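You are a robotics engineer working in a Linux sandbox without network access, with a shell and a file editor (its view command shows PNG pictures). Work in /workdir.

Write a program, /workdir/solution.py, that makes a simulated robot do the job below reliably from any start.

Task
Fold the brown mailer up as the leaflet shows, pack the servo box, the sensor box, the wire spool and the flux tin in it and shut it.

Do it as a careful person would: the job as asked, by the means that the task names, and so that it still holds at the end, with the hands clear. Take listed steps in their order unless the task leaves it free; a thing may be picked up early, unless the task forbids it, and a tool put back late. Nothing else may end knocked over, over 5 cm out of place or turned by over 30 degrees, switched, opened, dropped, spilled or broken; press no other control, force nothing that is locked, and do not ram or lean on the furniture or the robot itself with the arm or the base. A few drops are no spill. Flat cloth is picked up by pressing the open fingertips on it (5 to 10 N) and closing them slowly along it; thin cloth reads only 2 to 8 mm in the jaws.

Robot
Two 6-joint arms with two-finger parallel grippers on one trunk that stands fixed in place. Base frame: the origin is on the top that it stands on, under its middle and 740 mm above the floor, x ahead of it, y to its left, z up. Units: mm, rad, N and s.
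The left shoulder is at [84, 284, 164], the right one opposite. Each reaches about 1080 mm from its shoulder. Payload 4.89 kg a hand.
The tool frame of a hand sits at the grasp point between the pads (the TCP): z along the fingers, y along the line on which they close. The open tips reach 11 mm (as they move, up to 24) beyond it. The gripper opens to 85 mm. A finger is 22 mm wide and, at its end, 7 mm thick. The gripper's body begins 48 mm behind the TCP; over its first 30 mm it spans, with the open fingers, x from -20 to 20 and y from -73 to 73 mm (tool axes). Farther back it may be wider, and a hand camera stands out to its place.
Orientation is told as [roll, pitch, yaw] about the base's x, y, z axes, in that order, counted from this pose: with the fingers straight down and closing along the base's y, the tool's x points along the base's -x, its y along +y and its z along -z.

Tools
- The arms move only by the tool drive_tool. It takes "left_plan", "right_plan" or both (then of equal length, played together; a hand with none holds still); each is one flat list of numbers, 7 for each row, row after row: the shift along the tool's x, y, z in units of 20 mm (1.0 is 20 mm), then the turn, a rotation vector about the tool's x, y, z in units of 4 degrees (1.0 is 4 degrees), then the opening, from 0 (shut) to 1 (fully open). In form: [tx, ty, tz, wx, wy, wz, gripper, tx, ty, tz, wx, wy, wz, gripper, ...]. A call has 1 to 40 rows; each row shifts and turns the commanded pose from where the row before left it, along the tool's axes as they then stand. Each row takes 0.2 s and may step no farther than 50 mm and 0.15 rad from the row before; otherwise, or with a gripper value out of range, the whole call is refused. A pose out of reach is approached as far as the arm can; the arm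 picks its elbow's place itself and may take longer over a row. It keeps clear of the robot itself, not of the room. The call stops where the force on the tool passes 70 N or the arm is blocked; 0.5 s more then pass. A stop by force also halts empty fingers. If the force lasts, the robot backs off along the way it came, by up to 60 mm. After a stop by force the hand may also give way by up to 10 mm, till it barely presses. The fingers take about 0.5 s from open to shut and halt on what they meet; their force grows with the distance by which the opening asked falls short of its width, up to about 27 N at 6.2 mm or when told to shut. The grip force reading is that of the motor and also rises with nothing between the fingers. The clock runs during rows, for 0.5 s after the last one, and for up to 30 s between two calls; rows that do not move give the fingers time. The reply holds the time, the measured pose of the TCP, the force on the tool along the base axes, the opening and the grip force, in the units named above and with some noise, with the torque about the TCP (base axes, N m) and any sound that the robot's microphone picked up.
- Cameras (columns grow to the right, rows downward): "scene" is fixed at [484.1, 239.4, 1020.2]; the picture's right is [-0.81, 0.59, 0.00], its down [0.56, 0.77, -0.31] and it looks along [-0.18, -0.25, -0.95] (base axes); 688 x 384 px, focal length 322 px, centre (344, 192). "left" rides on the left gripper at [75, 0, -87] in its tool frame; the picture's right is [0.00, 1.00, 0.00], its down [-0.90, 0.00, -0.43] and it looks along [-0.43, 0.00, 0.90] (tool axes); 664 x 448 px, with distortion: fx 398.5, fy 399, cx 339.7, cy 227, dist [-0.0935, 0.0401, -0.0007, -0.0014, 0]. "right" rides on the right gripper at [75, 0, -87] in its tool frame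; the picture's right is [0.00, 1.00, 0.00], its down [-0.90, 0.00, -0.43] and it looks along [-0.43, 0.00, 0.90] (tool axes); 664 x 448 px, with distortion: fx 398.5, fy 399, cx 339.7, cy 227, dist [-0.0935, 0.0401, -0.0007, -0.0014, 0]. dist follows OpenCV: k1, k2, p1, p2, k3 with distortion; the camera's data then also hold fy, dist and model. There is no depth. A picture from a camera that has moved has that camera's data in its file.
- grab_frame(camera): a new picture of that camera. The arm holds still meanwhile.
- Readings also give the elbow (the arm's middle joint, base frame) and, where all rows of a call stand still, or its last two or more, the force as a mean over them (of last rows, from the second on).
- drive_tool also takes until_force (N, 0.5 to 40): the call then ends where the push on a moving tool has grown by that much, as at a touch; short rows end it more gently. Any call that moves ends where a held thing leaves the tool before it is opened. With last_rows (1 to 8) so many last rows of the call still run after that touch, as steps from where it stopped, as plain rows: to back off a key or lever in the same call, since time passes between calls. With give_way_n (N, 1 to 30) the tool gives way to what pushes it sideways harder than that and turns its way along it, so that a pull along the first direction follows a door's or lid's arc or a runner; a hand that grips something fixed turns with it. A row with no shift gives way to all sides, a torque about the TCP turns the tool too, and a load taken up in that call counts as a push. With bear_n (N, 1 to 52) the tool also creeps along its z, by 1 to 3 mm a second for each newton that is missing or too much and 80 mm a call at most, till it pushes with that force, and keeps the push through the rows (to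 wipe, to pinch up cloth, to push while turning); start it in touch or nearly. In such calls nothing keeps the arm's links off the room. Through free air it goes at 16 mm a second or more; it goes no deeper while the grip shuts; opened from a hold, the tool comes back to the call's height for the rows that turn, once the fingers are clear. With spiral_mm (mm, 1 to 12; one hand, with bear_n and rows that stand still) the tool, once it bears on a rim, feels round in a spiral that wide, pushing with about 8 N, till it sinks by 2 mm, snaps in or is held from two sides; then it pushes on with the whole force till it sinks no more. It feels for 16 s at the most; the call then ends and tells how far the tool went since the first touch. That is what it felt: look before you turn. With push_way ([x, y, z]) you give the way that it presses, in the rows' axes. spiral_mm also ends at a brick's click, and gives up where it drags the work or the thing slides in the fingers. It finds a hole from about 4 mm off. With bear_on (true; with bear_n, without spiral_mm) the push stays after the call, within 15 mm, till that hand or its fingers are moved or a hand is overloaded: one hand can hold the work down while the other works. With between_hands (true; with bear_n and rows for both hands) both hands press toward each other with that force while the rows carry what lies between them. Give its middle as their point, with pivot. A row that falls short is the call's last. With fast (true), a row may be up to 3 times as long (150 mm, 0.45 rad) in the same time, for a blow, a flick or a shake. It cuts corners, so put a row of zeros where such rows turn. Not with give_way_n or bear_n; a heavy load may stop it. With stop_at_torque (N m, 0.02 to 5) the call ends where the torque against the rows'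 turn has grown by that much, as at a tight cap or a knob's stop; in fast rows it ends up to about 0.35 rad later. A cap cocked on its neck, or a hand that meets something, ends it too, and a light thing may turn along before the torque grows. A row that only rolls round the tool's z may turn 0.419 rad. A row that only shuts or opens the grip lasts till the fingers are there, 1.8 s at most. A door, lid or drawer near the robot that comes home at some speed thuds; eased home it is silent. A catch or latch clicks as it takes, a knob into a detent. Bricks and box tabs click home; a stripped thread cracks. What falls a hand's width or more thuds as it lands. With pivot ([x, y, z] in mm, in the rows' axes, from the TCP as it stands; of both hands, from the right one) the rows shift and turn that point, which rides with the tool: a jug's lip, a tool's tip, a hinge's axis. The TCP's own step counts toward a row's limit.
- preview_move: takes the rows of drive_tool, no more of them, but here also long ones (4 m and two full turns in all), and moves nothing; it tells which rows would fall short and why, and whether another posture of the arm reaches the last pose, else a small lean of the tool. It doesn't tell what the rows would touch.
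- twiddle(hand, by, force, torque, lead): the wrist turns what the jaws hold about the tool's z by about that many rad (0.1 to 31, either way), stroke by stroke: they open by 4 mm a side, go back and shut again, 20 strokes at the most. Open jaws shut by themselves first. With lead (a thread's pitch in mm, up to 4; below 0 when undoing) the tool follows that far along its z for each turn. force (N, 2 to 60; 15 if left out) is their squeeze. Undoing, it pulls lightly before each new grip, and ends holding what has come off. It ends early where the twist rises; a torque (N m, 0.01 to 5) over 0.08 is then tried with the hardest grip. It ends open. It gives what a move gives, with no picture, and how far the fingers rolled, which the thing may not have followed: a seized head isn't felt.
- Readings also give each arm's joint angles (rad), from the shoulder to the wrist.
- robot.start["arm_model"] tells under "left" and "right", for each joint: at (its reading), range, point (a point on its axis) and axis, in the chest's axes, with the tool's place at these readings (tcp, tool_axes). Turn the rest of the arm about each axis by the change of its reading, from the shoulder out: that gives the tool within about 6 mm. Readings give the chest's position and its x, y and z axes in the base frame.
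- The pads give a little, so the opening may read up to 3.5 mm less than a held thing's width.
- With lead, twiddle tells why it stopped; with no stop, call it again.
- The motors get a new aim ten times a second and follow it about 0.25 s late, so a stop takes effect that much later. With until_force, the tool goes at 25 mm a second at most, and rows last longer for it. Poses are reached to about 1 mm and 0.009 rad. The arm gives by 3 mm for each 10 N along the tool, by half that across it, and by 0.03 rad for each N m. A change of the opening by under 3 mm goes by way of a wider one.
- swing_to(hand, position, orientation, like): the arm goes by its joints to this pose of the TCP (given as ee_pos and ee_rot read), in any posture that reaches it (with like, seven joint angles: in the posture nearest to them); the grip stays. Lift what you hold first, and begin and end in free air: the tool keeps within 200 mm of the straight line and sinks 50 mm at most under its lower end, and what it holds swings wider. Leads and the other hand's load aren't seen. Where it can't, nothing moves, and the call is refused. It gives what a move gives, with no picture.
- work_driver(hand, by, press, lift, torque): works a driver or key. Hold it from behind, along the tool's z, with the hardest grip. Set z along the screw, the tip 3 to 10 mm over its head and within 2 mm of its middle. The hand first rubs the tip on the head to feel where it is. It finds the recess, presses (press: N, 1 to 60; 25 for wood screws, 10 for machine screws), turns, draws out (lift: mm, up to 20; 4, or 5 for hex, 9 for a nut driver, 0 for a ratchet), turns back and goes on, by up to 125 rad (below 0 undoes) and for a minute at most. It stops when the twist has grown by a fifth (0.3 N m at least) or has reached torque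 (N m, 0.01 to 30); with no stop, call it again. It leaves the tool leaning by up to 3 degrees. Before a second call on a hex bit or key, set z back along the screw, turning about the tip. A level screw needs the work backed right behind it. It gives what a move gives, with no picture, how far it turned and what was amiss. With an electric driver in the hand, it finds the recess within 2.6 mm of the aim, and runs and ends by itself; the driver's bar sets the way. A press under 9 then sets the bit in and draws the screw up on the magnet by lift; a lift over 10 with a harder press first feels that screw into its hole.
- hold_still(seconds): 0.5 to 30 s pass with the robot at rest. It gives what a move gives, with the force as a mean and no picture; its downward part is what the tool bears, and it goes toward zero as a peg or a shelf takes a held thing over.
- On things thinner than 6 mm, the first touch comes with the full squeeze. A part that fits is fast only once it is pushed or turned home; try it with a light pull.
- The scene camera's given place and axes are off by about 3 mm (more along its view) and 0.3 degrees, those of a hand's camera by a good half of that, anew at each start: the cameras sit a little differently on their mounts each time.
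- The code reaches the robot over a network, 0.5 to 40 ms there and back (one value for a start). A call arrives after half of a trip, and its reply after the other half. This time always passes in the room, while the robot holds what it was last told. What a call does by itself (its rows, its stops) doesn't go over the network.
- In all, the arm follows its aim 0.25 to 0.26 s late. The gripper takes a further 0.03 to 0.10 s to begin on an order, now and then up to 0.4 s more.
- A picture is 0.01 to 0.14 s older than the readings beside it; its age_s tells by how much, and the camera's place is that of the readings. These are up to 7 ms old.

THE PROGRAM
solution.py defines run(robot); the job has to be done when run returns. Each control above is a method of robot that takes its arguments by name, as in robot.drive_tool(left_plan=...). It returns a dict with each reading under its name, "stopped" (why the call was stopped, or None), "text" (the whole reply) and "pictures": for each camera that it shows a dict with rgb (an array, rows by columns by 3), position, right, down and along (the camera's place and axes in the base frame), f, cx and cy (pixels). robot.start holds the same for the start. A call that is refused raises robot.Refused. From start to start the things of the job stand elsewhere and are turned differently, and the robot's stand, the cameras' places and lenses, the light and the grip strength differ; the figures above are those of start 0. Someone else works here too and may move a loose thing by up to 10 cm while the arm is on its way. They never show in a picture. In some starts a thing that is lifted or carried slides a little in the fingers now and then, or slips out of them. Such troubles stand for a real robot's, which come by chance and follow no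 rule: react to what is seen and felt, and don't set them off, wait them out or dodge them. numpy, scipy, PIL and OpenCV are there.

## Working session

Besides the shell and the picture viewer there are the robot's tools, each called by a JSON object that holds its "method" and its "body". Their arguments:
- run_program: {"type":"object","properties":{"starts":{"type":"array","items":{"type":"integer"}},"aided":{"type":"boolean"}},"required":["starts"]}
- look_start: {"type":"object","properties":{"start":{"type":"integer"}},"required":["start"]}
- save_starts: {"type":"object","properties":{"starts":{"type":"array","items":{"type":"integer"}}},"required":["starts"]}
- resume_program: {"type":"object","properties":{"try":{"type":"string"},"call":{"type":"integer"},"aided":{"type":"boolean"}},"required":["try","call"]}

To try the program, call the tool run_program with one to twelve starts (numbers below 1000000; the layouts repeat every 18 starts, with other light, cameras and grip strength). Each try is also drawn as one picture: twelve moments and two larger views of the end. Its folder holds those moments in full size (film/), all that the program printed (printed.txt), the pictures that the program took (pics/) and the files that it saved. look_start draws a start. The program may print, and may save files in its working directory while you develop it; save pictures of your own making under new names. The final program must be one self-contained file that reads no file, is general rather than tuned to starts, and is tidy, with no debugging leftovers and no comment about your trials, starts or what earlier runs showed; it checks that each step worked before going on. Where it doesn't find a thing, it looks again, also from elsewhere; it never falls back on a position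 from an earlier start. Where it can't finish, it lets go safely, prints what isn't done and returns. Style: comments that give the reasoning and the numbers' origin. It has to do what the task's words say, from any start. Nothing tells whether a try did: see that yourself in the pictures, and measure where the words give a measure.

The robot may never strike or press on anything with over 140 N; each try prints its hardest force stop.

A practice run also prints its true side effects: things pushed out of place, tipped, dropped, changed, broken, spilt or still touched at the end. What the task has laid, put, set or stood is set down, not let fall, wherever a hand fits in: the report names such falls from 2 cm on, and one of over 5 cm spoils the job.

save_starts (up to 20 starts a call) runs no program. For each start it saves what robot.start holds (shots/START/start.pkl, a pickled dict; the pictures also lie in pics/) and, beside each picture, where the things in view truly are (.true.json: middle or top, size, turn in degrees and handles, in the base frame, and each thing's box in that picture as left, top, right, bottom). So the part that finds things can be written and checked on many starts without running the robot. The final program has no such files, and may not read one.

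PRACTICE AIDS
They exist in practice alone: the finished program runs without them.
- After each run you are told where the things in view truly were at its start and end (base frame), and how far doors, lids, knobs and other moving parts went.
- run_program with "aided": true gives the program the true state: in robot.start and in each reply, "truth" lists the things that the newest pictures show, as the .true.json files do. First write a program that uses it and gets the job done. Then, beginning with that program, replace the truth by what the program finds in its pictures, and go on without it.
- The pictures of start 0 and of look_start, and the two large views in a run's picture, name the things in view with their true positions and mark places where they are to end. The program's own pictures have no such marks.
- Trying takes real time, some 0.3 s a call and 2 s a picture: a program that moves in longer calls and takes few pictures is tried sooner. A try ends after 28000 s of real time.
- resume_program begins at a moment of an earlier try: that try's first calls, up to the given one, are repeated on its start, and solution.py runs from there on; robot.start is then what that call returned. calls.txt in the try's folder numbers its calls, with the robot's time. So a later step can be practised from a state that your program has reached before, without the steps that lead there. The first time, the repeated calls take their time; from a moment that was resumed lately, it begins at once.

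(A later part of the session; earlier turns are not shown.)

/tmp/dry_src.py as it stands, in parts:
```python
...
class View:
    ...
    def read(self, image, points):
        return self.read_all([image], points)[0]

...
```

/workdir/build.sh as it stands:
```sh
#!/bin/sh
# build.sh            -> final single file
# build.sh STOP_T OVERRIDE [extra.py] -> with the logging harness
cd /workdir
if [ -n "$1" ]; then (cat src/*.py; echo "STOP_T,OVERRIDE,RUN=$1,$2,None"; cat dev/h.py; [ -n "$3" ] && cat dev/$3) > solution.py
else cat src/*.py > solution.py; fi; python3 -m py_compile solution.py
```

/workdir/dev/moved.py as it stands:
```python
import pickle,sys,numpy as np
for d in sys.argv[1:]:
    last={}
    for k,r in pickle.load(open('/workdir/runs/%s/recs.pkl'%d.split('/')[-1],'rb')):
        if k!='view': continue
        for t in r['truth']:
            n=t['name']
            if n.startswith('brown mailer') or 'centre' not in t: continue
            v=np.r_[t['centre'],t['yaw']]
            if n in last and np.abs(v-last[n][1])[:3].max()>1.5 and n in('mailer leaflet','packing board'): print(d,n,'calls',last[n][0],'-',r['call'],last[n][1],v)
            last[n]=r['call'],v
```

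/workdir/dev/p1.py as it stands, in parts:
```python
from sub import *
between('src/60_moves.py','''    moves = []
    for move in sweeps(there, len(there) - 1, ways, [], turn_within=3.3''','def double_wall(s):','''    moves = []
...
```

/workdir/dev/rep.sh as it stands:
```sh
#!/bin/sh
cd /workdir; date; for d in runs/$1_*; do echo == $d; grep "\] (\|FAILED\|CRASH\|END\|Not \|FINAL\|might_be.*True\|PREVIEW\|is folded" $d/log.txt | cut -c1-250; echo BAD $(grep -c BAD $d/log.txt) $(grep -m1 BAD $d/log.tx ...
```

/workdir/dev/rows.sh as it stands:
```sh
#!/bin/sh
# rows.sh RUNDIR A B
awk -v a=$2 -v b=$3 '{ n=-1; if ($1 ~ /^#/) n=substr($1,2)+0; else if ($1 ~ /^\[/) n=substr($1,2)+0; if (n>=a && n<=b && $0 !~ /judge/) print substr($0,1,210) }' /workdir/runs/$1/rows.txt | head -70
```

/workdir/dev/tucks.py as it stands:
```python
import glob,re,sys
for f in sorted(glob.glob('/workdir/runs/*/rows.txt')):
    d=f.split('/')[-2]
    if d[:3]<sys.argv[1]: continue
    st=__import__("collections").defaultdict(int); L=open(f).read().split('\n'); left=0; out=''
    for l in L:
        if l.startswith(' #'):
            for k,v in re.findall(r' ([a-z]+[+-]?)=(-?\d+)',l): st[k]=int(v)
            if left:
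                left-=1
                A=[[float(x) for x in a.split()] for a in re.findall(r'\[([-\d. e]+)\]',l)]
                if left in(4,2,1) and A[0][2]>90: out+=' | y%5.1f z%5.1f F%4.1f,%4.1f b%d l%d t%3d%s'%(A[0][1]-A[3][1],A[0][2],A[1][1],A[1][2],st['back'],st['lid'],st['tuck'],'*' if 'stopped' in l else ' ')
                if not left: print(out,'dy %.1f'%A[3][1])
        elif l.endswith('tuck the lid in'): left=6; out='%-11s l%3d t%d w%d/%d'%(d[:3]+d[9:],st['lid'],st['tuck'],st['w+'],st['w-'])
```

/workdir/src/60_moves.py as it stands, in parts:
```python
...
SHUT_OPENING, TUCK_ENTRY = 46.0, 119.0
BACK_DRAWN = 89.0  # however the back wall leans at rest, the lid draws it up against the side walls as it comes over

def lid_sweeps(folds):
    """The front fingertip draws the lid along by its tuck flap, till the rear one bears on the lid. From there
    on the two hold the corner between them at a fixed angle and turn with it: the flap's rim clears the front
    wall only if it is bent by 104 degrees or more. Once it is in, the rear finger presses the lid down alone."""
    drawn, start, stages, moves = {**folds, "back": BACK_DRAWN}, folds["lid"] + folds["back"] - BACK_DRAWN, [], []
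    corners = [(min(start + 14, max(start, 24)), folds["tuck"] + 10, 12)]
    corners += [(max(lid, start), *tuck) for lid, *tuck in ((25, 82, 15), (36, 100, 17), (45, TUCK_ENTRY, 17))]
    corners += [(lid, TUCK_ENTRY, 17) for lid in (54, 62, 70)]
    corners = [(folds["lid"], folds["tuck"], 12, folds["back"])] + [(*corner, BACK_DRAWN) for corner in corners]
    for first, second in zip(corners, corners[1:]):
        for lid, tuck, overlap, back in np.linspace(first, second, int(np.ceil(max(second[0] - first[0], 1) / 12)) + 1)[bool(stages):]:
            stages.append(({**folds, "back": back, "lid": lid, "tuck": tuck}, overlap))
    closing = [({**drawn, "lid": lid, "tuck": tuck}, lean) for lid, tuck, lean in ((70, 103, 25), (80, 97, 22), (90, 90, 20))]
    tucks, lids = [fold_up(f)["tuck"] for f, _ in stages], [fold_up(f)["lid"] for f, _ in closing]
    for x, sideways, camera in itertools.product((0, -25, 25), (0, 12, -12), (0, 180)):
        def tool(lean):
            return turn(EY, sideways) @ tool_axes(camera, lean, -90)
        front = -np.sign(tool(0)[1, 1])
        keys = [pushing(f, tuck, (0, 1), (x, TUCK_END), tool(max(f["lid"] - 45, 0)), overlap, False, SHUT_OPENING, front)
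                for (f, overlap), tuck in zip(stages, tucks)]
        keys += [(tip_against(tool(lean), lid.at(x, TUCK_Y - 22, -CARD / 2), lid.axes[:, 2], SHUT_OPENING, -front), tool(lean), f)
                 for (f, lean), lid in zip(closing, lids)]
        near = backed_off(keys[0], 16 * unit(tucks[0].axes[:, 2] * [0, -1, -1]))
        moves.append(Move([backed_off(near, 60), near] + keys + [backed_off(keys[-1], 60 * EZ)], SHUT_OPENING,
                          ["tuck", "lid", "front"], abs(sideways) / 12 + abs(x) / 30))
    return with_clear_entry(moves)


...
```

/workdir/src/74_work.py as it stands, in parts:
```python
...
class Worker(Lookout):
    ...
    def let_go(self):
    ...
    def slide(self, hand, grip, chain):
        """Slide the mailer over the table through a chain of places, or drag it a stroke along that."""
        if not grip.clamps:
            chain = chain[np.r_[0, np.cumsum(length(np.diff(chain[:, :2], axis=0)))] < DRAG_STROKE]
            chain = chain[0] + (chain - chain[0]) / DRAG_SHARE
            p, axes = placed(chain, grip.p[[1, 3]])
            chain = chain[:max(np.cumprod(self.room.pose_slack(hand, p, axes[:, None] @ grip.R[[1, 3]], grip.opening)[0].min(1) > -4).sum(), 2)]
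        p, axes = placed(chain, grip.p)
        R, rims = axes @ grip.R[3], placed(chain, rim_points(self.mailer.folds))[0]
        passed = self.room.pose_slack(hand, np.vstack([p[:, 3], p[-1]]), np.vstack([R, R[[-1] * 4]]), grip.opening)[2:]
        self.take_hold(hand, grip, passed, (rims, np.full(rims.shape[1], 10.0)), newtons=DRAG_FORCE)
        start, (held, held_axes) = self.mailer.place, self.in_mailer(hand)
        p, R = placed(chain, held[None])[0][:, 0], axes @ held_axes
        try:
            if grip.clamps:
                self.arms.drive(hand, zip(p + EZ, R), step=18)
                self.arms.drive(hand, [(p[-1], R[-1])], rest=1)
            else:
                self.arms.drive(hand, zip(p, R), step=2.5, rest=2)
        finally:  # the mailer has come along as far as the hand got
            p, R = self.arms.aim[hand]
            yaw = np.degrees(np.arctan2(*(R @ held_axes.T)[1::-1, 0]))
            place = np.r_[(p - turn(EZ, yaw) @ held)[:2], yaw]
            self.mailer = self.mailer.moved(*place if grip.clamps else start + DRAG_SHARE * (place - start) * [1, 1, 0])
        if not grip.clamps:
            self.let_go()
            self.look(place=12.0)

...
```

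{"method": "run_program", "body": {"starts": [54,74,78,88,85], "aided": true}}

```text
start 54: the program ran to its end; ended at 1179 s after 578 calls; force stops 1, the hardest at 70 N; side effects: none; picture: runs/053_start54/film.png
truly, at the start (base frame, mm): brown mailer middle [306.0, -88.0, 2.0], turned 73.0 degrees; servo box middle [228.0, 219.0, 17.0], turned 17.0 degrees; brown mailer inside top [302.0, -87.0, 3.0], turned 73.0 degrees; sensor box middle [289.0, 351.0, 17.0], turned 7.0 degrees; wire spool middle [315.0, 239.0, 17.0], turned 13.0 degrees; flux tin middle [201.0, 331.0, 17.0], turned 33.0 degrees; packing board middle [258.0, 287.0, 4.0], turned 13.0 degrees; brown mailer right front ear middle [420.0, -3.0, 2.0], turned to -0.0 degrees (shut 90.0, open 0.0); brown mailer right wall top middle [351.0, 60.0, 2.0], turned to 0.0 degrees (shut 90.0, open 0.0); brown mailer right inner wall middle [361.0, 91.0, 2.0], turned to 0.0 degrees (shut 90.0, open 0.0); brown mailer right outer wall middle [342.0, 29.0, 2.0], turned to -0.0 degrees (shut 90.0, open 0.0); brown mailer front wall middle [387.0, -113.0, 2.0], turned to 0.0 degrees (shut 90.0, open 0.0); brown mailer right back ear middle [259.0, 47.0, 2.0], turned to 0.0 degrees (shut 90.0, open 0.0); brown mailer back wall middle [224.0, -62.0, 2.0], turned to -0.0 degrees (shut 90.0, open 0.0); brown mailer left front ear middle [352.0, -222.0, 2.0], turned to -0.0 degrees (shut 90.0, open 0.0); brown mailer right lid wing middle [173.0, 61.0, 2.0], turned to 0.0 degrees (shut 90.0, open 0.0)
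truly, at the end (base frame, mm): brown mailer middle [303.0, 20.0, 2.0], turned -147.0 degrees; brown mailer left wall top middle [379.0, 69.0, 59.0], turned to 94.0 degrees (shut 90.0, open 0.0); brown mailer lid middle [304.0, 19.0, 57.0], turned to 92.5 degrees (shut 90.0, open 0.0); brown mailer left lid wing middle [372.0, 63.0, 36.0], turned to 93.8 degrees (shut 90.0, open 0.0); brown mailer left outer wall middle [382.0, 71.0, 31.0], turned to 89.5 degrees (shut 90.0, open 0.0); brown mailer left inner wall middle [376.0, 67.0, 31.0], turned to 85.2 degrees (shut 90.0, open 0.0); brown mailer left front ear middle [361.0, 97.0, 30.0], turned to 89.5 degrees (shut 90.0, open 0.0); brown mailer left back ear middle [396.0, 43.0, 29.0], turned to 89.5 degrees (shut 90.0, open 0.0); brown mailer back wall middle [334.0, -27.0, 31.0], turned to 89.9 degrees (shut 90.0, open 0.0); brown mailer tuck flap middle [274.0, 65.0, 29.0], turned to 86.8 degrees (shut 90.0, open 0.0); brown mailer front wall middle [272.0, 68.0, 30.0], turned to 88.2 degrees (shut 90.0, open 0.0); brown mailer right wall top middle [228.0, -29.0, 59.0], turned to 92.4 degrees (shut 90.0, open 0.0); brown mailer right lid wing middle [237.0, -26.0, 36.0], turned to 92.8 degrees (shut 90.0, open 0.0); brown mailer right inner wall middle [231.0, -27.0, 31.0], turned to 86.9 degrees (shut 90.0, open 0.0); brown mailer right outer wall middle [225.0, -31.0, 31.0], turned to 89.5 degrees (shut 90.0, open 0.0); packing board middle [258.0, 287.0, 4.0], turned 13.0 degrees
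truly, parts that move: brown mailer right front ear turns from 90 (shut) to 0 (open) degrees: -0 at the start, -27.9 to 151 on the way, 89.5 at the end; brown mailer right wall top turns from 90 (shut) to 0 (open) degrees: 0 at the start, -0.1 to 99.2 on the way, 92.4 at the end; brown mailer right inner wall turns from 90 (shut) to 0 (open) degrees: 0 at the start, -0.1 to 99.1 on the way, 86.9 at the end; brown mailer right outer wall turns from 90 (shut) to 0 (open) degrees: -0 at the start, -0 to 90.5 on the way, 89.5 at the end; brown mailer front wall turns from 90 (shut) to 0 (open) degrees: 0 at the start, 0 to 147 on the way, 88.2 at the end; brown mailer right back ear turns from 90 (shut) to 0 (open) degrees: 0 at the start, -23.2 to 150.3 on the way, 89.5 at the end; brown mailer back wall turns from 90 (shut) to 0 (open) degrees: -0 at the start, -0 to 144.7 on the way, 89.9 at the end; brown mailer left front ear turns from 90 (shut) to 0 (open) degrees: -0 at the start, -27.9 to 146.8 on the way, 89.5 at the end

start 74: the program ran to its end; ended at 1141 s after 577 calls; force stops 0; side effects: none; picture: runs/053_start74/film.png
truly, at the start (base frame, mm): brown mailer middle [323.0, -148.0, 2.0], turned 96.0 degrees; servo box middle [182.0, 310.0, 17.0], turned -95.0 degrees; brown mailer inside top [319.0, -148.0, 3.0], turned 96.0 degrees; sensor box middle [282.0, 203.0, 17.0], turned -105.0 degrees; wire spool middle [168.0, 221.0, 17.0], turned -99.0 degrees; flux tin middle [296.0, 292.0, 17.0], turned -79.0 degrees; brown mailer right front ear middle [395.0, -26.0, 2.0], turned to -0.0 degrees (shut 90.0, open 0.0); brown mailer front wall middle [408.0, -140.0, 2.0], turned to -0.0 degrees (shut 90.0, open 0.0);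 packing board middle [234.0, 256.0, 4.0], turned -99.0 degrees; brown mailer right outer wall middle [311.0, -26.0, 2.0], turned to -0.0 degrees (shut 90.0, open 0.0); brown mailer right wall top middle [308.0, 6.0, 2.0], turned to 0.0 degrees (shut 90.0, open 0.0); brown mailer right inner wall middle [305.0, 38.0, 2.0], turned to 0.0 degrees (shut 90.0, open 0.0); brown mailer left front ear middle [418.0, -254.0, 2.0], turned to -0.0 degrees (shut 90.0, open 0.0)
truly, at the end (base frame, mm): brown mailer middle [282.0, -7.0, 2.0], turned -79.0 degrees; brown mailer right wall top middle [299.0, -96.0, 59.0], turned to 92.8 degrees (shut 90.0, open 0.0); brown mailer right outer wall middle [300.0, -99.0, 31.0], turned to 89.5 degrees (shut 90.0, open 0.0); brown mailer right back ear middle [332.0, -89.0, 31.0], turned to 89.5 degrees (shut 90.0, open 0.0); brown mailer right lid wing middle [302.0, -86.0, 36.0], turned to 92.7 degrees (shut 90.0, open 0.0); brown mailer right inner wall middle [298.0, -92.0, 31.0], turned to 86.5 degrees (shut 90.0, open 0.0); brown mailer lid middle [287.0, -6.0, 57.0], turned to 96.0 degrees (shut 90.0, open 0.0); brown mailer back wall middle [339.0, 4.0, 31.0], turned to 86.4 degrees (shut 90.0, open 0.0); brown mailer tuck flap middle [232.0, -17.0, 29.0], turned to 83.0 degrees (shut 90.0, open 0.0); brown mailer front wall middle [227.0, -18.0, 30.0], turned to 90.4 degrees (shut 90.0, open 0.0); brown mailer left wall top middle [265.0, 82.0, 59.0], turned to 93.4 degrees (shut 90.0, open 0.0); brown mailer left lid wing middle [272.0, 74.0, 36.0], turned to 91.8 degrees (shut 90.0, open 0.0); brown mailer left inner wall middle [266.0, 78.0, 31.0], turned to 85.9 degrees (shut 90.0, open 0.0); brown mailer left back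 ear middle [298.0, 88.0, 31.0], turned to 89.5 degrees (shut 90.0, open 0.0); brown mailer left outer wall middle [265.0, 85.0, 31.0], turned to 89.5 degrees (shut 90.0, open 0.0); packing board middle [234.0, 256.0, 4.0], turned -99.0 degrees
truly, parts that move: brown mailer right front ear turns from 90 (shut) to 0 (open) degrees: -0 at the start, -27.9 to 147.9 on the way, 89.5 at the end; brown mailer front wall turns from 90 (shut) to 0 (open) degrees: -0 at the start, -0 to 146.8 on the way, 90.4 at the end; brown mailer right outer wall turns from 90 (shut) to 0 (open) degrees: -0 at the start, -0 to 90.5 on the way, 89.5 at the end; brown mailer right wall top turns from 90 (shut) to 0 (open) degrees: 0 at the start, 0 to 99 on the way, 92.8 at the end; brown mailer right inner wall turns from 90 (shut) to 0 (open) degrees: 0 at the start, 0 to 99.5 on the way, 86.5 at the end; brown mailer left front ear turns from 90 (shut) to 0 (open) degrees: -0 at the start, -27.9 to 152.3 on the way, 89.5 at the end; brown mailer right back ear turns from 90 (shut) to 0 (open) degrees: 0 at the start, -7.9 to 150 on the way, 89.5 at the end; brown mailer back wall turns from 90 (shut) to 0 (open) degrees: -0 at the start, -0.1 to 138.6 on the way, 86.4 at the end

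start 78: the program ran to its end; ended at 1167 s after 575 calls; force stops 0; side effects: none; picture: runs/053_start78/film.png
truly, at the start (base frame, mm): brown mailer middle [213.0, -89.0, 2.0], turned 70.0 degrees; servo box middle [183.0, 296.0, 17.0], turned -7.0 degrees; brown mailer inside top [209.0, -88.0, 3.0], turned 70.0 degrees; sensor box middle [293.0, 392.0, 17.0], turned -17.0 degrees; wire spool middle [271.0, 279.0, 17.0], turned -11.0 degrees; flux tin middle [205.0, 409.0, 17.0], turned 9.0 degrees; packing board middle [238.0, 346.0, 4.0], turned -11.0 degrees; brown mailer right front ear middle [332.0, -11.0, 2.0], turned to -0.0 degrees (shut 90.0, open 0.0); brown mailer right inner wall middle [278.0, 85.0, 2.0], turned to 0.0 degrees (shut 90.0, open 0.0); brown mailer right wall top middle [267.0, 56.0, 2.0], turned to 0.0 degrees (shut 90.0, open 0.0); brown mailer right outer wall middle [256.0, 25.0, 2.0], turned to -0.0 degrees (shut 90.0, open 0.0); brown mailer front wall middle [293.0, -119.0, 2.0], turned to 0.0 degrees (shut 90.0, open 0.0); brown mailer right back ear middle [174.0, 47.0, 2.0], turned to 0.0 degrees (shut 90.0, open 0.0); brown mailer left front ear middle [252.0, -226.0, 2.0], turned to -0.0 degrees (shut 90.0, open 0.0); brown mailer back wall middle [133.0, -60.0, 2.0], turned to -0.0 degrees (shut 90.0, open 0.0); brown mailer right lid wing middle [89.0, 67.0, 2.0], turned to 0.0 degrees (shut 90.0, open 0.0)
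truly, at the end (base frame, mm): brown mailer middle [205.0, -66.0, 2.0], turned -153.0 degrees; brown mailer left wall top middle [286.0, -25.0, 59.0], turned to 93.1 degrees (shut 90.0, open 0.0); brown mailer lid middle [206.0, -66.0, 57.0], turned to 91.1 degrees (shut 90.0, open 0.0); brown mailer left lid wing middle [277.0, -30.0, 36.0], turned to 94.5 degrees (shut 90.0, open 0.0); brown mailer left outer wall middle [289.0, -24.0, 31.0], turned to 89.5 degrees (shut 90.0, open 0.0); brown mailer left inner wall middle [282.0, -27.0, 31.0], turned to 86.2 degrees (shut 90.0, open 0.0); brown mailer front wall middle [180.0, -15.0, 30.0], turned to 89.0 degrees (shut 90.0, open 0.0); brown mailer tuck flap middle [181.0, -18.0, 29.0], turned to 88.5 degrees (shut 90.0, open 0.0); brown mailer back wall middle [231.0, -116.0, 31.0], turned to 91.3 degrees (shut 90.0, open 0.0); brown mailer right wall top middle [125.0, -107.0, 59.0], turned to 91.8 degrees (shut 90.0, open 0.0); brown mailer right lid wing middle [133.0, -103.0, 36.0], turned to 93.0 degrees (shut 90.0, open 0.0); brown mailer right inner wall middle [128.0, -105.0, 31.0], turned to 87.4 degrees (shut 90.0, open 0.0); brown mailer right outer wall middle [122.0, -108.0, 31.0], turned to 89.5 degrees (shut 90.0, open 0.0); mailer leaflet middle [-230.0, -136.0, 133.0], turned 97.0 degrees; packing board middle [238.0, 346.0, 4.0], turned -11.0 degrees
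truly, parts that move: brown mailer right front ear turns from 90 (shut) to 0 (open) degrees: -0 at the start, -27.9 to 150.5 on the way, 89.5 at the end; brown mailer right inner wall turns from 90 (shut) to 0 (open) degrees: 0 at the start, 0 to 108.6 on the way, 87.4 at the end; brown mailer right wall top turns from 90 (shut) to 0 (open) degrees: 0 at the start, 0 to 99.1 on the way, 91.8 at the end; brown mailer right outer wall turns from 90 (shut) to 0 (open) degrees: -0 at the start, -0 to 90.2 on the way, 89.5 at the end; brown mailer front wall turns from 90 (shut) to 0 (open) degrees: 0 at the start, 0 to 146.7 on the way, 89 at the end; brown mailer right back ear turns from 90 (shut) to 0 (open) degrees: 0 at the start, -14.6 to 148.4 on the way, 89.5 at the end; brown mailer left front ear turns from 90 (shut) to 0 (open) degrees: -0 at the start, -27.9 to 151.2 on the way, 89.5 at the end; brown mailer back wall turns from 90 (shut) to 0 (open) degrees: -0 at the start, -0.1 to 141.8 on the way, 91.3 at the end

start 88: the program ran to its end; ended at 1356 s after 661 calls; force stops 1, the hardest at 70 N; side effects: none; picture: runs/053_start88/film.png
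truly, at the start (base frame, mm): brown mailer middle [149.0, -39.0, 2.0], turned -96.0 degrees; servo box middle [196.0, -413.0, 17.0], turned -25.0 degrees; brown mailer inside top [153.0, -40.0, 3.0], turned -96.0 degrees; sensor box middle [330.0, -356.0, 17.0], turned -35.0 degrees; wire spool middle [275.0, -456.0, 17.0], turned -29.0 degrees; flux tin middle [252.0, -312.0, 17.0], turned -9.0 degrees; packing board middle [264.0, -382.0, 4.0], turned -29.0 degrees; mailer leaflet middle [527.0, 122.0, 133.0], turned -86.0 degrees; brown mailer tuck flap middle [397.0, -67.0, 2.0], turned to -0.0 degrees (shut 90.0, open 0.0); brown mailer lid middle [317.0, -58.0, 2.0], turned to -0.0 degrees (shut 90.0, open 0.0); brown mailer left lid wing middle [330.0, 44.0, 2.0], turned to 0.0 degrees (shut 90.0, open 0.0); brown mailer back wall middle [234.0, -49.0, 2.0], turned to -0.0 degrees (shut 90.0, open 0.0); brown mailer right lid wing middle [307.0, -161.0, 2.0], turned to 0.0 degrees (shut 90.0, open 0.0); brown mailer left back ear middle [245.0, 65.0, 2.0], turned to 0.0 degrees (shut 90.0, open 0.0); brown mailer left outer wall middle [163.0, 82.0, 2.0], turned to -0.0 degrees (shut 90.0, open 0.0); brown mailer left wall top middle [166.0, 114.0, 2.0], turned to 0.0 degrees (shut 90.0, open 0.0)
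truly, at the end (base frame, mm): brown mailer middle [268.0, 36.0, 2.0], turned -80.0 degrees; brown mailer right wall top middle [284.0, -52.0, 59.0], turned to 92.5 degrees (shut 90.0, open 0.0); brown mailer right lid wing middle [287.0, -42.0, 36.0], turned to 94.5 degrees (shut 90.0, open 0.0); brown mailer right outer wall middle [285.0, -56.0, 31.0], turned to 89.5 degrees (shut 90.0, open 0.0); brown mailer right inner wall middle [284.0, -49.0, 31.0], turned to 86.8 degrees (shut 90.0, open 0.0); brown mailer right back ear middle [317.0, -47.0, 30.0], turned to 89.5 degrees (shut 90.0, open 0.0); brown mailer lid middle [273.0, 37.0, 57.0], turned to 95.4 degrees (shut 90.0, open 0.0); brown mailer left wall top middle [252.0, 125.0, 59.0], turned to 92.4 degrees (shut 90.0, open 0.0); brown mailer front wall middle [213.0, 26.0, 30.0], turned to 89.6 degrees (shut 90.0, open 0.0); brown mailer tuck flap middle [217.0, 27.0, 29.0], turned to 83.7 degrees (shut 90.0, open 0.0); brown mailer back wall middle [325.0, 47.0, 31.0], turned to 87.0 degrees (shut 90.0, open 0.0); brown mailer left lid wing middle [259.0, 116.0, 36.0], turned to 93.8 degrees (shut 90.0, open 0.0); brown mailer left back ear middle [285.0, 131.0, 30.0], turned to 89.5 degrees (shut 90.0, open 0.0); mailer leaflet middle [527.0, 122.0, 133.0], turned -86.0 degrees; brown mailer left inner wall middle [253.0, 121.0, 31.0], turned to 86.9 degrees (shut 90.0, open 0.0); brown mailer left outer wall middle [252.0, 128.0, 31.0], turned to 89.5 degrees (shut 90.0, open 0.0)
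truly, parts that move: brown mailer tuck flap turns from 90 (shut) to 0 (open) degrees: -0 at the start, -0 to 108.6 on the way, 83.7 at the end; brown mailer lid turns from 90 (shut) to 0 (open) degrees: -0 at the start, -52 to 95.5 on the way, 95.4 at the end; brown mailer left lid wing turns from 90 (shut) to 0 (open) degrees: 0 at the start, 0 to 157.4 on the way, 93.8 at the end; brown mailer back wall turns from 90 (shut) to 0 (open) degrees: -0 at the start, -0.1 to 142.9 on the way, 87 at the end; brown mailer right lid wing turns from 90 (shut) to 0 (open) degrees: 0 at the start, 0 to 159 on the way, 94.5 at the end; brown mailer left back ear turns from 90 (shut) to 0 (open) degrees: 0 at the start, -18.4 to 150.5 on the way, 89.5 at the end; brown mailer left outer wall turns from 90 (shut) to 0 (open) degrees: -0 at the start, -0 to 90.3 on the way, 89.5 at the end; brown mailer left wall top turns from 90 (shut) to 0 (open) degrees: 0 at the start, -0.1 to 94.8 on the way, 92.4 at the end

start 85: the simulator could not run this start; take another
```

```bash
cd /workdir; dev/rep.sh 053; python3 dev/tucks.py 053
```

```text
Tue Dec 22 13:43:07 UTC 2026
== runs/053_start54
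[24 t53] (the mailer does not look as it did)
[56 t117] (the mailer does not look as it did)
[166 t335] (the right arm was stopped: stopped in row 18 (left hand): the force on the tool passed its limit at 70 N (the readings are from after the stop); the commanded pose is now the measured one)
[578 t1178] FINAL front=88 back=89 lid=92 tuck=86 fe+=89 be+=89 w+=92 o+=89 t+=92 i+=86 fe-=89 be-=89 w-=93 o-=89 t-=94 i-=85
[578 t1178] The mailer is folded, packed and shut.
[578 t1178] END cpu 36 real 766 3124 2
BAD 1 [508 t1046] look err [-0.7 -4. 0.2] w-=94(+3) BAD
      2 fold the back wall
== runs/053_start74
[360 t743]   brought out [181.8 309.5  85.5] [209.6 287.6  58.5] ('right', (180, 15, np.float64(36.0)), np.float64(56.0))
[577 t1141] FINAL front=90 back=86 lid=96 tuck=83 fe+=89 be+=89 w+=92 o+=89 t+=92 i+=86 fe-=89 be-=89 w-=91 o-=89 t-=93 i-=85
[577 t1141] The mailer is folded, packed and shut.
[577 t1141] END cpu 34 real 726 3137 2
BAD 0
== runs/053_start78
[72 t164] (the mailer does not look as it did)
[115 t242] (the mailer does not look as it did)
[429 t885]   brought out [206.1 408.7   0. ] [243.5 368.2  15.8] ('right', (300, 30, 39), 59)
[575 t1167] FINAL front=89 back=91 lid=91 tuck=88 fe+=89 be+=89 w+=93 o+=89 t+=91 i+=87 fe-=89 be-=89 w-=94 o-=89 t-=93 i-=86
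[575 t1167] The mailer is folded, packed and shut.
[575 t1167] END cpu 37 real 746 3120 2
BAD 0
== runs/053_start88
[200 t423] (the right arm was stopped: stopped in row 8 (right hand): the force on the tool passed its limit at 70 N (the readings are from after the stop); the commanded pose is now the measured one)
[346 t774] (the mailer does not look as it did)
[468 t1001]   brought out [ 195.6 -412.5  154.2] [ 174.1 -244.2  139.5] ('right', (90, -45, 52), 72)
[521 t1084]   brought out [ 274.5 -457.     0. ] [ 300.4 -409.1   -1.2] ('left', (100, 15, 38), 58)
[661 t1356] FINAL front=89 back=87 lid=95 tuck=83 fe+=89 be+=89 w+=94 o+=89 t+=92 i+=86 fe-=89 be-=89 w-=93 o-=89 t-=92 i-=86
[661 t1356] The mailer is folded, packed and shut.
[661 t1356] END cpu 66 real 873 3116 2
BAD 3 [136 t277] look err [ 0.5 0.3 -0. ] back=25(+6) lid=13(-13) tuck=43(+0) BAD
05354       l-25 t58 w93/94 | y-14.8 z124.0 F-2.1, 3.6 b85 l51 t108  | y-21.1 z115.5 F-2.0, 3.2 b85 l57 t108  | y-33.5 z 92.8 F-2.7, 2.2 b85 l72 t108  dy 2.4
05374       l-20 t59 w92/92 | y-18.0 z115.9 F-2.4, 2.8 b85 l58 t109  | y-32.3 z 93.0 F-1.7, 1.6 b85 l74 t106  | y-55.0 z101.8 F-0.3, 0.4 b85 l73 t 98  dy 0.6
05378       l-24 t58 w93/94 | y-19.1 z116.6 F-2.6, 4.4 b87 l56 t109  | y-33.0 z 92.9 F-1.9, 2.9 b87 l71 t109  | y-43.4 z 98.2 F-0.1, 2.1 b87 l67 t102* dy 2.0
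05388       l-26 t58 w94/93 | y-16.0 z119.1 F-2.0, 2.8 b85 l56 t108  | y-19.2 z115.3 F-1.1, 2.0 b85 l59 t108  | y-24.4 z109.1 F-1.6, 2.1 b85 l63 t107* dy 1.4
```

```bash
cd /workdir; for d in 053_start54 053_start88; do n=$(grep -m1 "tuck the lid" runs/$d/log.txt | sed 's/\[\([0-9]*\).*/\1/'); dev/rows.sh $d $((n-1)) $((n+13)) | cut -c1-170; done; dev/rows.sh 053_start54 155 170;  dev/rows.sh 053_start88 190 203
```

```text
[545 t1110]     glance m0.98 s0.00 moved [0.6 0.7 0. ] err [-1.2 -2.4 -0.2] tuck=59(+9) 
[546 t1110]   prepared right [  0.  133.5 205.3] [   0.    0. -100.] hold (array([-106.8,    0. ,   73.5]), array([ 50. ,  -0. , -86.6])) cpu 35 real 719 mem 246
[546 t1110] tuck the lid in
 #547 r t1113 [ -0.1 147.3 213.7] F [0.2 0.6 0.7] w45.8  H [-1.9 -3.2 33.4] [1.2 2.4] 0   
 #548 r t1121 [ -0.2 -12.4 124. ] F [-2.7 -2.1  3.6] w46.9 lid=51 tuck=108 H [-1.4 -2.3 32.9] [1.2 2.4] 0   
 #549 r t1122 [ -0.2 -18.7 115.5] F [ 0.  -2.   3.2] w46.9 lid=57 H [-0.5 -1.5 31.8] [1.2 2.4] 0   
 #550 r t1123 [ -0.2 -18.7 115.5] F [-0.1 -2.   3.2] w46.9  H [-2.  -2.2 32.2] [1.2 2.4] 0   
 #551 r t1126 [ -0.2 -31.1  92.8] F [-0.7 -2.7  2.2] w46.3 lid=72 H [-1.8 -2.8 32.5] [1.2 2.4] 0   
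 #552 r t1128 [  0.5 -53.8 101.6] F [0.7 0.1 0.1] w45.6 lid=69 tuck=100 H [-1.6 -2.3 31.7] [1.2 2.4] 0   
 #553 r t1132 [  0.  -59.8  68.5] F [ 0.1 -0.   4.9] w46.1 lid=92 tuck=86 H [-2.1 -2.5 32.5] [1.2 2.4] 0   
 #554 r t1133 [  0.1 -60.1  68. ] F [ 2.6  0.6 10.7] w46.6  H [-1.  -1.7 31.8] [1.2 2.4] 0   
 #555 r t1146 [ -0.  -60.1  68. ] F [ 2.3  0.5 10.5] w46.3  H [-2.1 -2.8 31.1] [1.2 2.4] 0   
 #556 r t1147 [  0.1 -59.7  73.2] F [0.4 0.4 1.1] w45.6  H [-2.2 -2.4 31.4] [1.2 2.4] 0   
 #557 r t1149 [ -0.4 -60.  135.7] F [-0.2  0.6  0.3] w45.6 back=89 lid=92 H [-3.1 -2.4 31.6] [1.2 2.4] 0   
 #558 l t1150 [-103.    -0.2   74.5] F [1.  0.2 0.5] w64.3  H [-0.6 -0.6 -0.5] [4.8 2.4] 0  stopped in row 6 (left hand): the held thing left the tool; the commanded pose
 #559 l t1151 [-103.     0.6   82.3] F [0.5 0.3 0.6] w64.3  H [-0.2  0.   0.3] [4.8 2.4] 0   
[626 t1286]     glance m0.97 s0.00 moved [-0.2 -0.2  0.2] err [ 0.2 -1.  -0.2] w-=94(+4) 
[627 t1286]   prepared left [ -0.  127.7 211.9] [   0.    0. -100.] hold (array([106.8,   0. ,  73.5]), array([-50. ,   0. , -86.6])) cpu 65 real 830 mem 246
[627 t1286] tuck the lid in
 #628 l t1289 [ -0.7 141.4 219.1] F [-0.1  0.2  0.1] w45.9  H [ 4.3 -4.7 33.6] [-0.2  1. ] 0   
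 #629 l t1298 [  0.1 -15.  119.1] F [ 1.2 -2.   2.8] w47.2 lid=56 tuck=108 H [ 3.9 -3.9 32.3] [-0.2  1. ] 0   
 #630 l t1299 [  0.1 -18.2 115.3] F [ 0.1 -0.8  1.7] w47.2 lid=59 H [ 3.8 -3.  33.5] [-0.2  1. ] 0   
 #631 l t1300 [  0.  -18.2 115.3] F [ 0.4 -1.1  2. ] w47.2 tuck=108 H [ 3.1 -4.1 33.6] [-0.2  1. ] 0   
 #632 l t1301 [  0.1 -22.4 109.1] F [-0.  -1.6  2.1] w47.2 lid=63 tuck=107 i+=86 H [1.  0.7 0.7] [-0.  2.] 0  stopped in row 5 (left hand): the held thing left the tool; 
 #633 r t1302 [104.2   1.6  69. ] F [ 2.  -1.4 31. ] w70.7 tuck=107 H [-1.8 -1.6  2.5] [-2.2  1.4] -1   
 #634 l t1304 [ -0.2 -30.3  92.5] F [ 1.  -2.8  2.8] w46.9 lid=74 H [ 2.4 -0.6 29.6] [-2.2  1.4] -1   
 #635 l t1306 [ -0.1 -53.  101.8] F [ 0.1 -0.9 -0.5] w45.7 lid=72 tuck=98 H [ 3.4 -0.4 28.7] [-2.2  1.4] -1   
 #636 l t1310 [  0.1 -59.5  68.2] F [-1.6 -0.7  5.3] w46.7 lid=95 tuck=83 H [ 3.8 -0.3 28.6] [-2.2  1.4] -1   
 #637 l t1311 [  0.2 -59.8  67.8] F [-2.6 -1.2  9.8] w46.7  H [ 3.3  0.7 29.3] [-2.2  1.4] -1   
 #638 l t1312 [  0.2 -59.2  67.7] F [-2.  -1.9 10.7] w47.5  H [ 2.4  0.3 28.4] [-2.2  1.4] -1   
 #639 l t1325 [  0.2 -59.2  67.7] F [-2.9 -2.  10.9] w47.5 lid=95 w+=94 H [ 2.9  0.7 28.4] [-2.2  1.4] -1   
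 #640 l t1326 [  0.3 -58.3  71.6] F [-0.1  0.1 -0.6] w46.0 lid=95 H [ 3.2  1.  28.9] [-2.2  1.4] -1   
 #156 l t307 [ 39.7 -20.   37.4] F [-0.2  1.1  0.1] w0.4  H [-0.1 -0.5 -0.2] [-0.7 -0.2] -0   
 #157 l t308 [ 39.9 -20.1  29.9] F [-0.  -0.  -0.3] w0.4  H [-0.4  0.5 -0.3] [-0.7 -0.2] -0   
 #158 l t309 [ 39.7 -20.   28.8] F [-0.1 -1.   5.1] w0.4  H [ 0.1 -0.  -0.3] [-0.7 -0.2] -0   
 #159 l t311 [ 39.8 -19.4  28.3] F [ 2.1 -8.  27.1] w0.4  H [-0.1 -0.2  0.2] [-0.2  0.7] 1   
 #160 l t312 [ 39.8 -19.4  28.2] F [ 2.5 -9.7 35.1] w0.4  H [ 0.6 -0.4  0.2] [-0.2  0.7] 1   
 #161 r t315 [  1.4 266.8 211.6] F [ 0.1  0.  -0.1] w0.1  H [  2.8 -10.7  34.9] [-0.2  0.7] 1   
[162 t315]     glance m0.99 s0.00 moved [ 0.4 -0.3  0.2] err [-0.1 -0.3 -0.5]  
[163 t315]   prepared right [  1.6 214.7 164.2] [ -0.  -61.6 -78.8] hold (array([ 40. , -20.2,  29. ]), array([ -0. ,  25.9, -96.6])) cpu 15 real 188 mem 246
[163 t315] fold the back wall
 #164 r t318 [  2.1 229.2 163.7] F [ 0.5 -0.6 -1. ] w0.1  H [ 2.8 -8.7 34.6] [0.1 0.3] 1   
 #165 r t330 [  2.6  76.5 117.7] F [ 0.5  1.4 -0.3] w0.1 back=91 lid=5 H [ 1.7 -7.3 34.6] [0.1 0.3] 1   
 #166 r t335 [-0.  43.3 49.5] F [-1.   2.1  6.5] w0.1 back=133 lid=-41 be+=0 o+=0 H [-1.3 -5.4  3.5] [-1.8 -3.3] 2  stopped in row 18 (left hand): the force on the tool passed its limit at 70 N (the readings ar
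[166 t335] (the right arm was stopped: stopped in row 18 (left hand): the force on the tool passed its limit at 70 N (the readings are from after the stop); the commanded pose is now the measured one)
 #167 r t336 [ 0.2 51.8 62.8] F [-0.4  0.9  0.3] w0.1 back=106 lid=-20 o+=0 H [0.9 0.9 2. ] [ -1.1 -14.9] 4   
 #168 r t338 [  0.3  92.1 120.6] F [-0.3 -0.2  0.5] w0.1 back=84 lid=-15 tuck=23 H [-0.4 -1.2  1.8] [ -1.6 -18. ] 4   
 #169 l t339 [ 39.5 -20.   36.3] F [ 0.1 -0.4  0.4] w0.4 back=82 H [-1.   0.6  0.4] [ -2.5 -22. ] 4   
 #170 l t340 [ 39.2 -42.6 122.1] F [-0.4  0.   0.5] w0.4 back=81 H [ 0.2  0.7 -0.3] [ -2.1 -25.6] 3   
 #190 l t400 [ -54.9 -131.    30.2] F [ 0.   0.1 -0.4] w0.1  H [ 4.  -1.7 32.8] [1.1 0.3] 0   
 #191 l t402 [ -55.3 -131.3   23.8] F [-2. -1.  7.] w0.1  H [ 3.4 -1.6 33.4] [1.1 0.3] 0   
 #192 l t404 [ -55.  -125.3   23.8] F [ 0.1 -0.   0.9] w0.1  H [ 3.9 -1.5 33.1] [1.1 0.3] 0   
 #193 l t405 [ -55.  -124.8   23.8] F [ 0.1 -3.3  0.8] w0.1  H [ 4.1 -2.5 32.6] [1.1 0.3] 0   
 #194 l t406 [ -54.8 -124.7   24.1] F [ 0.2 -9.7  2.4] w0.1  H [ 3.9 -1.1 33.3] [1.1 0.3] 0   
 #195 l t407 [ -55.  -124.4   24.1] F [ -0.7 -13.8   5.9] w0.1  H [ 3.2 -1.3 33.2] [1.1 0.3] -1   
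 #196 l t415 [ -56.  -104.1   66.3] F [ -5.3 -14.7   9.7] w0.1 front=46 H [ 1.2  2.7 32. ] [0.6 2.2] -1   
 #197 l t417 [ -55.3 -134.3  108.6] F [ 1.1 -0.2  0.7] w0.1 front=21 H [ 1.7  2.7 31.2] [0.6 2.2] -1   
 #198 l t419 [-80.  -76.8 293.1] F [-0.  -0.3  0. ] w0.1  H [ 2.2  2.5 31.5] [0.6 2.2] -1   
[199 t419]     look err [-1.   0.7  0. ] front=22(-2) back=74(+7) lid=-25(-6) 
[199 t419]   slide right drag [ 173.9   50.9 -103. ] [ 271.9  120.9 -103. ] 10
 #200 r t423 [ 0.5  8.3 24.3] F [0.8 0.5 4.6] w55.2 o-=0 H [-0.2  0.5 -1.1] [2.1 3.7] -0  stopped in row 8 (right hand): the force on the tool passed its limit at 70 N (the readings are from after the 
[200 t423] (the right arm was stopped: stopped in row 8 (right hand): the force on the tool passed its limit at 70 N (the readings are from after the stop); the commanded pose is now the measured one)
 #201 r t425 [-0.8  2.7 32. ] F [-1.   0.1 -0.3] w54.5  H [ 0.2 -0.3 -0.3] [ 1.2 -1.9] -0   
 #202 r t426 [-12.1  23.5 118.7] F [ 0.4 -0.4 -0.6] w54.5  H [0.2 0.1 0.5] [ 1.2 -1.9] -0   
 #203 r t428 [-12.9  87.3 314.7] F [ 0.1 -0.   0.3] w54.5  H [0.5 0.1 0.4] [ 1.2 -1.9] -0   
```

```bash
cd /workdir; cat > /tmp/e.py <<'E'
from dev.sub import *
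sub('src/60_moves.py',"BACK_DRAWN = 89.0  # however the back wall leans at rest, the lid draws it up against the side walls as it comes over","BACK_UPRIGHT = 89.0  # the way down to the front wall is laid out for this, however the back wall really leans")
s=open('src/60_moves.py').read().replace('BACK_DRAWN','BACK_UPRIGHT').replace('drawn, start, stages','upright, start, stages').replace('{**drawn,','{**upright,'); open('src/60_moves.py','w').write(s)
sub('src/74_work.py','''        if not grip.clamps:
            chain = chain[np.r_''','''        if not grip.clamps:
            self.let_go()  # fingers that press as hard as a hold does would jam on the table
            chain = chain[np.r_''')
E
PYTHONPATH=. python3 /tmp/e.py; for f in runs/0{48,49,5?}_*/rows.txt; do grep -A6 "] fold the back wall" $f | grep "back=1[2-5]" | head -1 | sed 's/.* t[0-9]* //' | cut -c1-150; done; grep -n "def lid_stops" -B28 -A14 src/60_moves.py
```

```text
[-0.9 39.7 46.2] F [ 1.6 21.6 11.8] w0.0 back=142 lid=-51 be+=-16 be-=-16 H [  3.1 -10.   33.8] [-1.  1.] 1   
[ 4.9 39.3 47.9] F [-2.1 19.8 14.6] w0.0 back=140 lid=-48 be+=-9 be-=-9 H [-7.9 -5.2 37.2] [ 1.1 -0.5] 1   
[ 0.9 40.5 46.7] F [-7.5 17.5  9.7] w0.2 back=141 lid=-49 be+=-12 fe-=-15 be-=-12 H [  0.  -10.1  35. ] [ 0.9 -0.4] -1   
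[35.4 40.8 46.5] F [ 0.  25.7 11.2] w0.1 back=143 lid=-52 be+=-18 be-=-18 w-=0 H [ -3.  -11.8  32. ] [1.8 4. ] -2   
[-35.1  41.5  48.8] F [-1.8 15.  15.9] w0.0 back=138 lid=-40 be-=-5 H [ 5.5 -2.2 32.6] [-1.4  0. ] 1   
[-0.1 41.6 48.6] F [ 1.9 12.4 16.2] w0.3 back=136 lid=-46 be+=-2 be-=-2 H [-3.5 -5.5 32.7] [ 1.7 -2.7] -1   
[ 6.8 38.4 47. ] F [-1.  17.2  7.3] w0.0 back=141 lid=-50 tuck=20 be+=-13 be-=-13 H [-3.  -8.4 33.6] [0.7 0.2] 0   
[-0.1 41.3 48.4] F [ 6.8 15.8 15.6] w0.1 back=138 lid=-40 be+=-6 be-=-6 H [-6.4 -2.5 32.3] [ 0.4 -0.8] 0   
[ 0.9 41.1 48.3] F [-7.6 14.5 17.3] w0.0 back=139 lid=-47 be+=-8 be-=-8 H [ 4.5 -7.3 36.2] [-1.1 -0.5] -0   
[-34.9  41.4  49. ] F [-1.8 12.  17.8] w0.1 back=137 lid=-38 be+=-4 be-=-4 H [ 5.9 -1.6 33.6] [-1.1 -1.1] -0   
[-4.7 40.  47.5] F [-3.3 11.4 14.9] w0.1 back=136 lid=-38 tuck=26 be+=-2 be-=-2 H [ 3.9 -3.  34.1] [ 0.2 -3.6] -1   
[-1.9 40.7 49.3] F [ 7.1 11.7 17.9] w0.0 back=136 lid=-47 be+=-4 be-=-4 H [-5.9 -5.2 33.6] [ 0.7 -1.1] -0   
[ 0.1 39.4 45.9] F [ 5.4 17.5  9.2] w0.2 back=141 lid=-51 be+=-13 be-=-13 H [ 1.8 -8.4 34.7] [-1.8 -1.3] 1   
[ 0.4 39.5 45.8] F [-6.2 17.4 10.1] w0.0 back=141 lid=-48 tuck=24 be+=-12 be-=-12 H [-2.9 -9.1 34.2] [ 2.2 -1.1] -2   
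[-0.5 39.8 48.2] F [ 4.5 14.2  8. ] w0.0 back=140 lid=-43 tuck=24 be+=-10 o+=0 be-=-10 H [ 3.6 -8.4 33.9] [-0.1 -0.1] -0   
[ 2.2 40.2 49.3] F [-6.  12.4 15.5] w0.0 back=137 lid=-45 tuck=26 be+=-5 be-=-5 H [ 3.6 -6.1 32.9] [ 0.3 -1.2] 0   
[34.4 40.1 47. ] F [ 6.  14.7  7.6] w0.0 back=140 lid=-53 be+=-11 be-=-11 H [-1.1 -5.8 36.6] [ 0.2 -0.4] 0   
[-0.  43.3 49.5] F [-1.   2.1  6.5] w0.1 back=133 lid=-41 be+=0 o+=0 H [-1.3 -5.4  3.5] [-1.8 -3.3] 2  stopped in row 18 (left hand): the force on the
[ 0.3 41.5 49.3] F [-3.4  8.4 19.1] w0.0 back=136 lid=-42 be+=-3 be-=-3 H [-3.4 -5.1 35.6] [ 1.6 -0.9] -1   
[-0.5 41.2 48.8] F [ 5.3 15.7 16.7] w0.2 back=140 lid=-48 be+=-9 be-=-9 H [-2.8 -9.2 34.3] [2.1 1.4] -0   
[-1.1 41.  45.6] F [ 0.9 19.1  8.4] w0.0 back=142 lid=-50 be+=-14 be-=-14 H [-5.7 -7.5 37.3] [0.5 0.2] -0   
236-    return [((x, TUCK_END), flap_tool(90, lean, sideways, spin), flap_tool(90, last_lean, sideways, spin),
237-             abs(sideways) / 20 + abs(x) / 40)
238-            for x, (lean, last_lean), sideways, spin in itertools.product((0, -35, 35), leans, (0, 20, -20), spins)]
239-
240-
241-def back_raises(folds):
242-    """The back wall is raised by the lid and the tuck flap on it."""
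243-    there = _lid_raised(folds, 8, 92)
244-    back = stages_of("tuck", 15, there[-1][0], {**folds, "back": SET_SHARE * 92}, 4)
245-    return sweeps(there + back, len(there) - 1, _lid_ways(((0, 0), (12, 12), (25, 25)), (0, 180)), ["tuck", "lid"])
246-
247-
248-def back_overbends(folds):
249-    """The fingertips stand the lid up, slide down it and overbend the wall itself. The holding hand
250-    stops the lid meanwhile, so that it is bent backward and stays out of the way from then on."""
251-    there = _lid_raised(folds, 3, 84)
252-    up, slid = there[-1][0], {**folds, "back": 96, "lid": -4}
253-    over = {**slid, "back": 130, "lid": LID_STOPPED - 130}
254-    peak = {**overbent(folds, "back"), "lid": LID_STOPPED - WALL_OVERBEND}
255-    rest = sprung_back(peak, folds)
256-    eased = {**rest, "back": 120}
257-    there += ([({**up, "back": 88, "lid": 6}, "lid", 58), ({**slid, "back": 92, "lid": 2}, "lid", 110), (slid, "back", 174)]
258-              + stages_of("back", 174, slid, over, 3) + stages_of("back", 174, over, peak, 3, 184))
259-    back = (stages_of("back", 184, peak, eased, 3, 174) + [(eased, "lid", 130)] + stages_of("lid", 70, eased, rest, 3))
260-    return sweeps(there + back, len(there) - 1, _lid_ways(((25, 38), (38, 38), (25, 46), (38, 46)), (0, 30, -30, 90, -90)),
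261-                  ["tuck", "lid", "back"], leave=50)
262-
263-
264:def lid_stops(folds):
265-    """Ways to press on the floor with shut fingers so that the lid meets the hand at about that steepness."""
266-    holds = []
267-    for x, y, camera, lean, side in itertools.product((-40, 0, 40), (-21, -14, -7, 0), range(-150, 0, 30), (15, 22, 30), (-60, -90, -120)):
268-        R = tool_axes(camera, lean, side)
269-        holds.append(pressing(np.array([x, y, CARD + TIP[:2] @ np.abs(R[2, :2])]), R, 0.0, lean / 40))
270-    balls = place_gripper(np.array([h.p[3] for h in holds]), np.array([h.R[3] for h in holds]), 0.0)
271-    gaps = [slab_gap([slabs[name] for name in ("back", "lid", "tuck")], *balls)
272-            for slabs in (fold_up({**folds, "back": 150, "lid": steep - 150}) for steep in LID_STOPPED + np.array([-20, -10, 0, 10]))]
273-    return [hold for hold, gap in zip(holds, np.transpose(gaps)) if gap[:3].min() > 0 > gap[3]]
274-
275-
276-def ear_pushes(folds, name, angle=150):
277-    """An ear is pushed low down. At first the fingertips rise, so that it does not dig into the floor;
278-    then they sink, or it would pull its wall over backward."""
```

```bash
cd /workdir; ./build.sh 4000 0
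```

```text
(no output)
```

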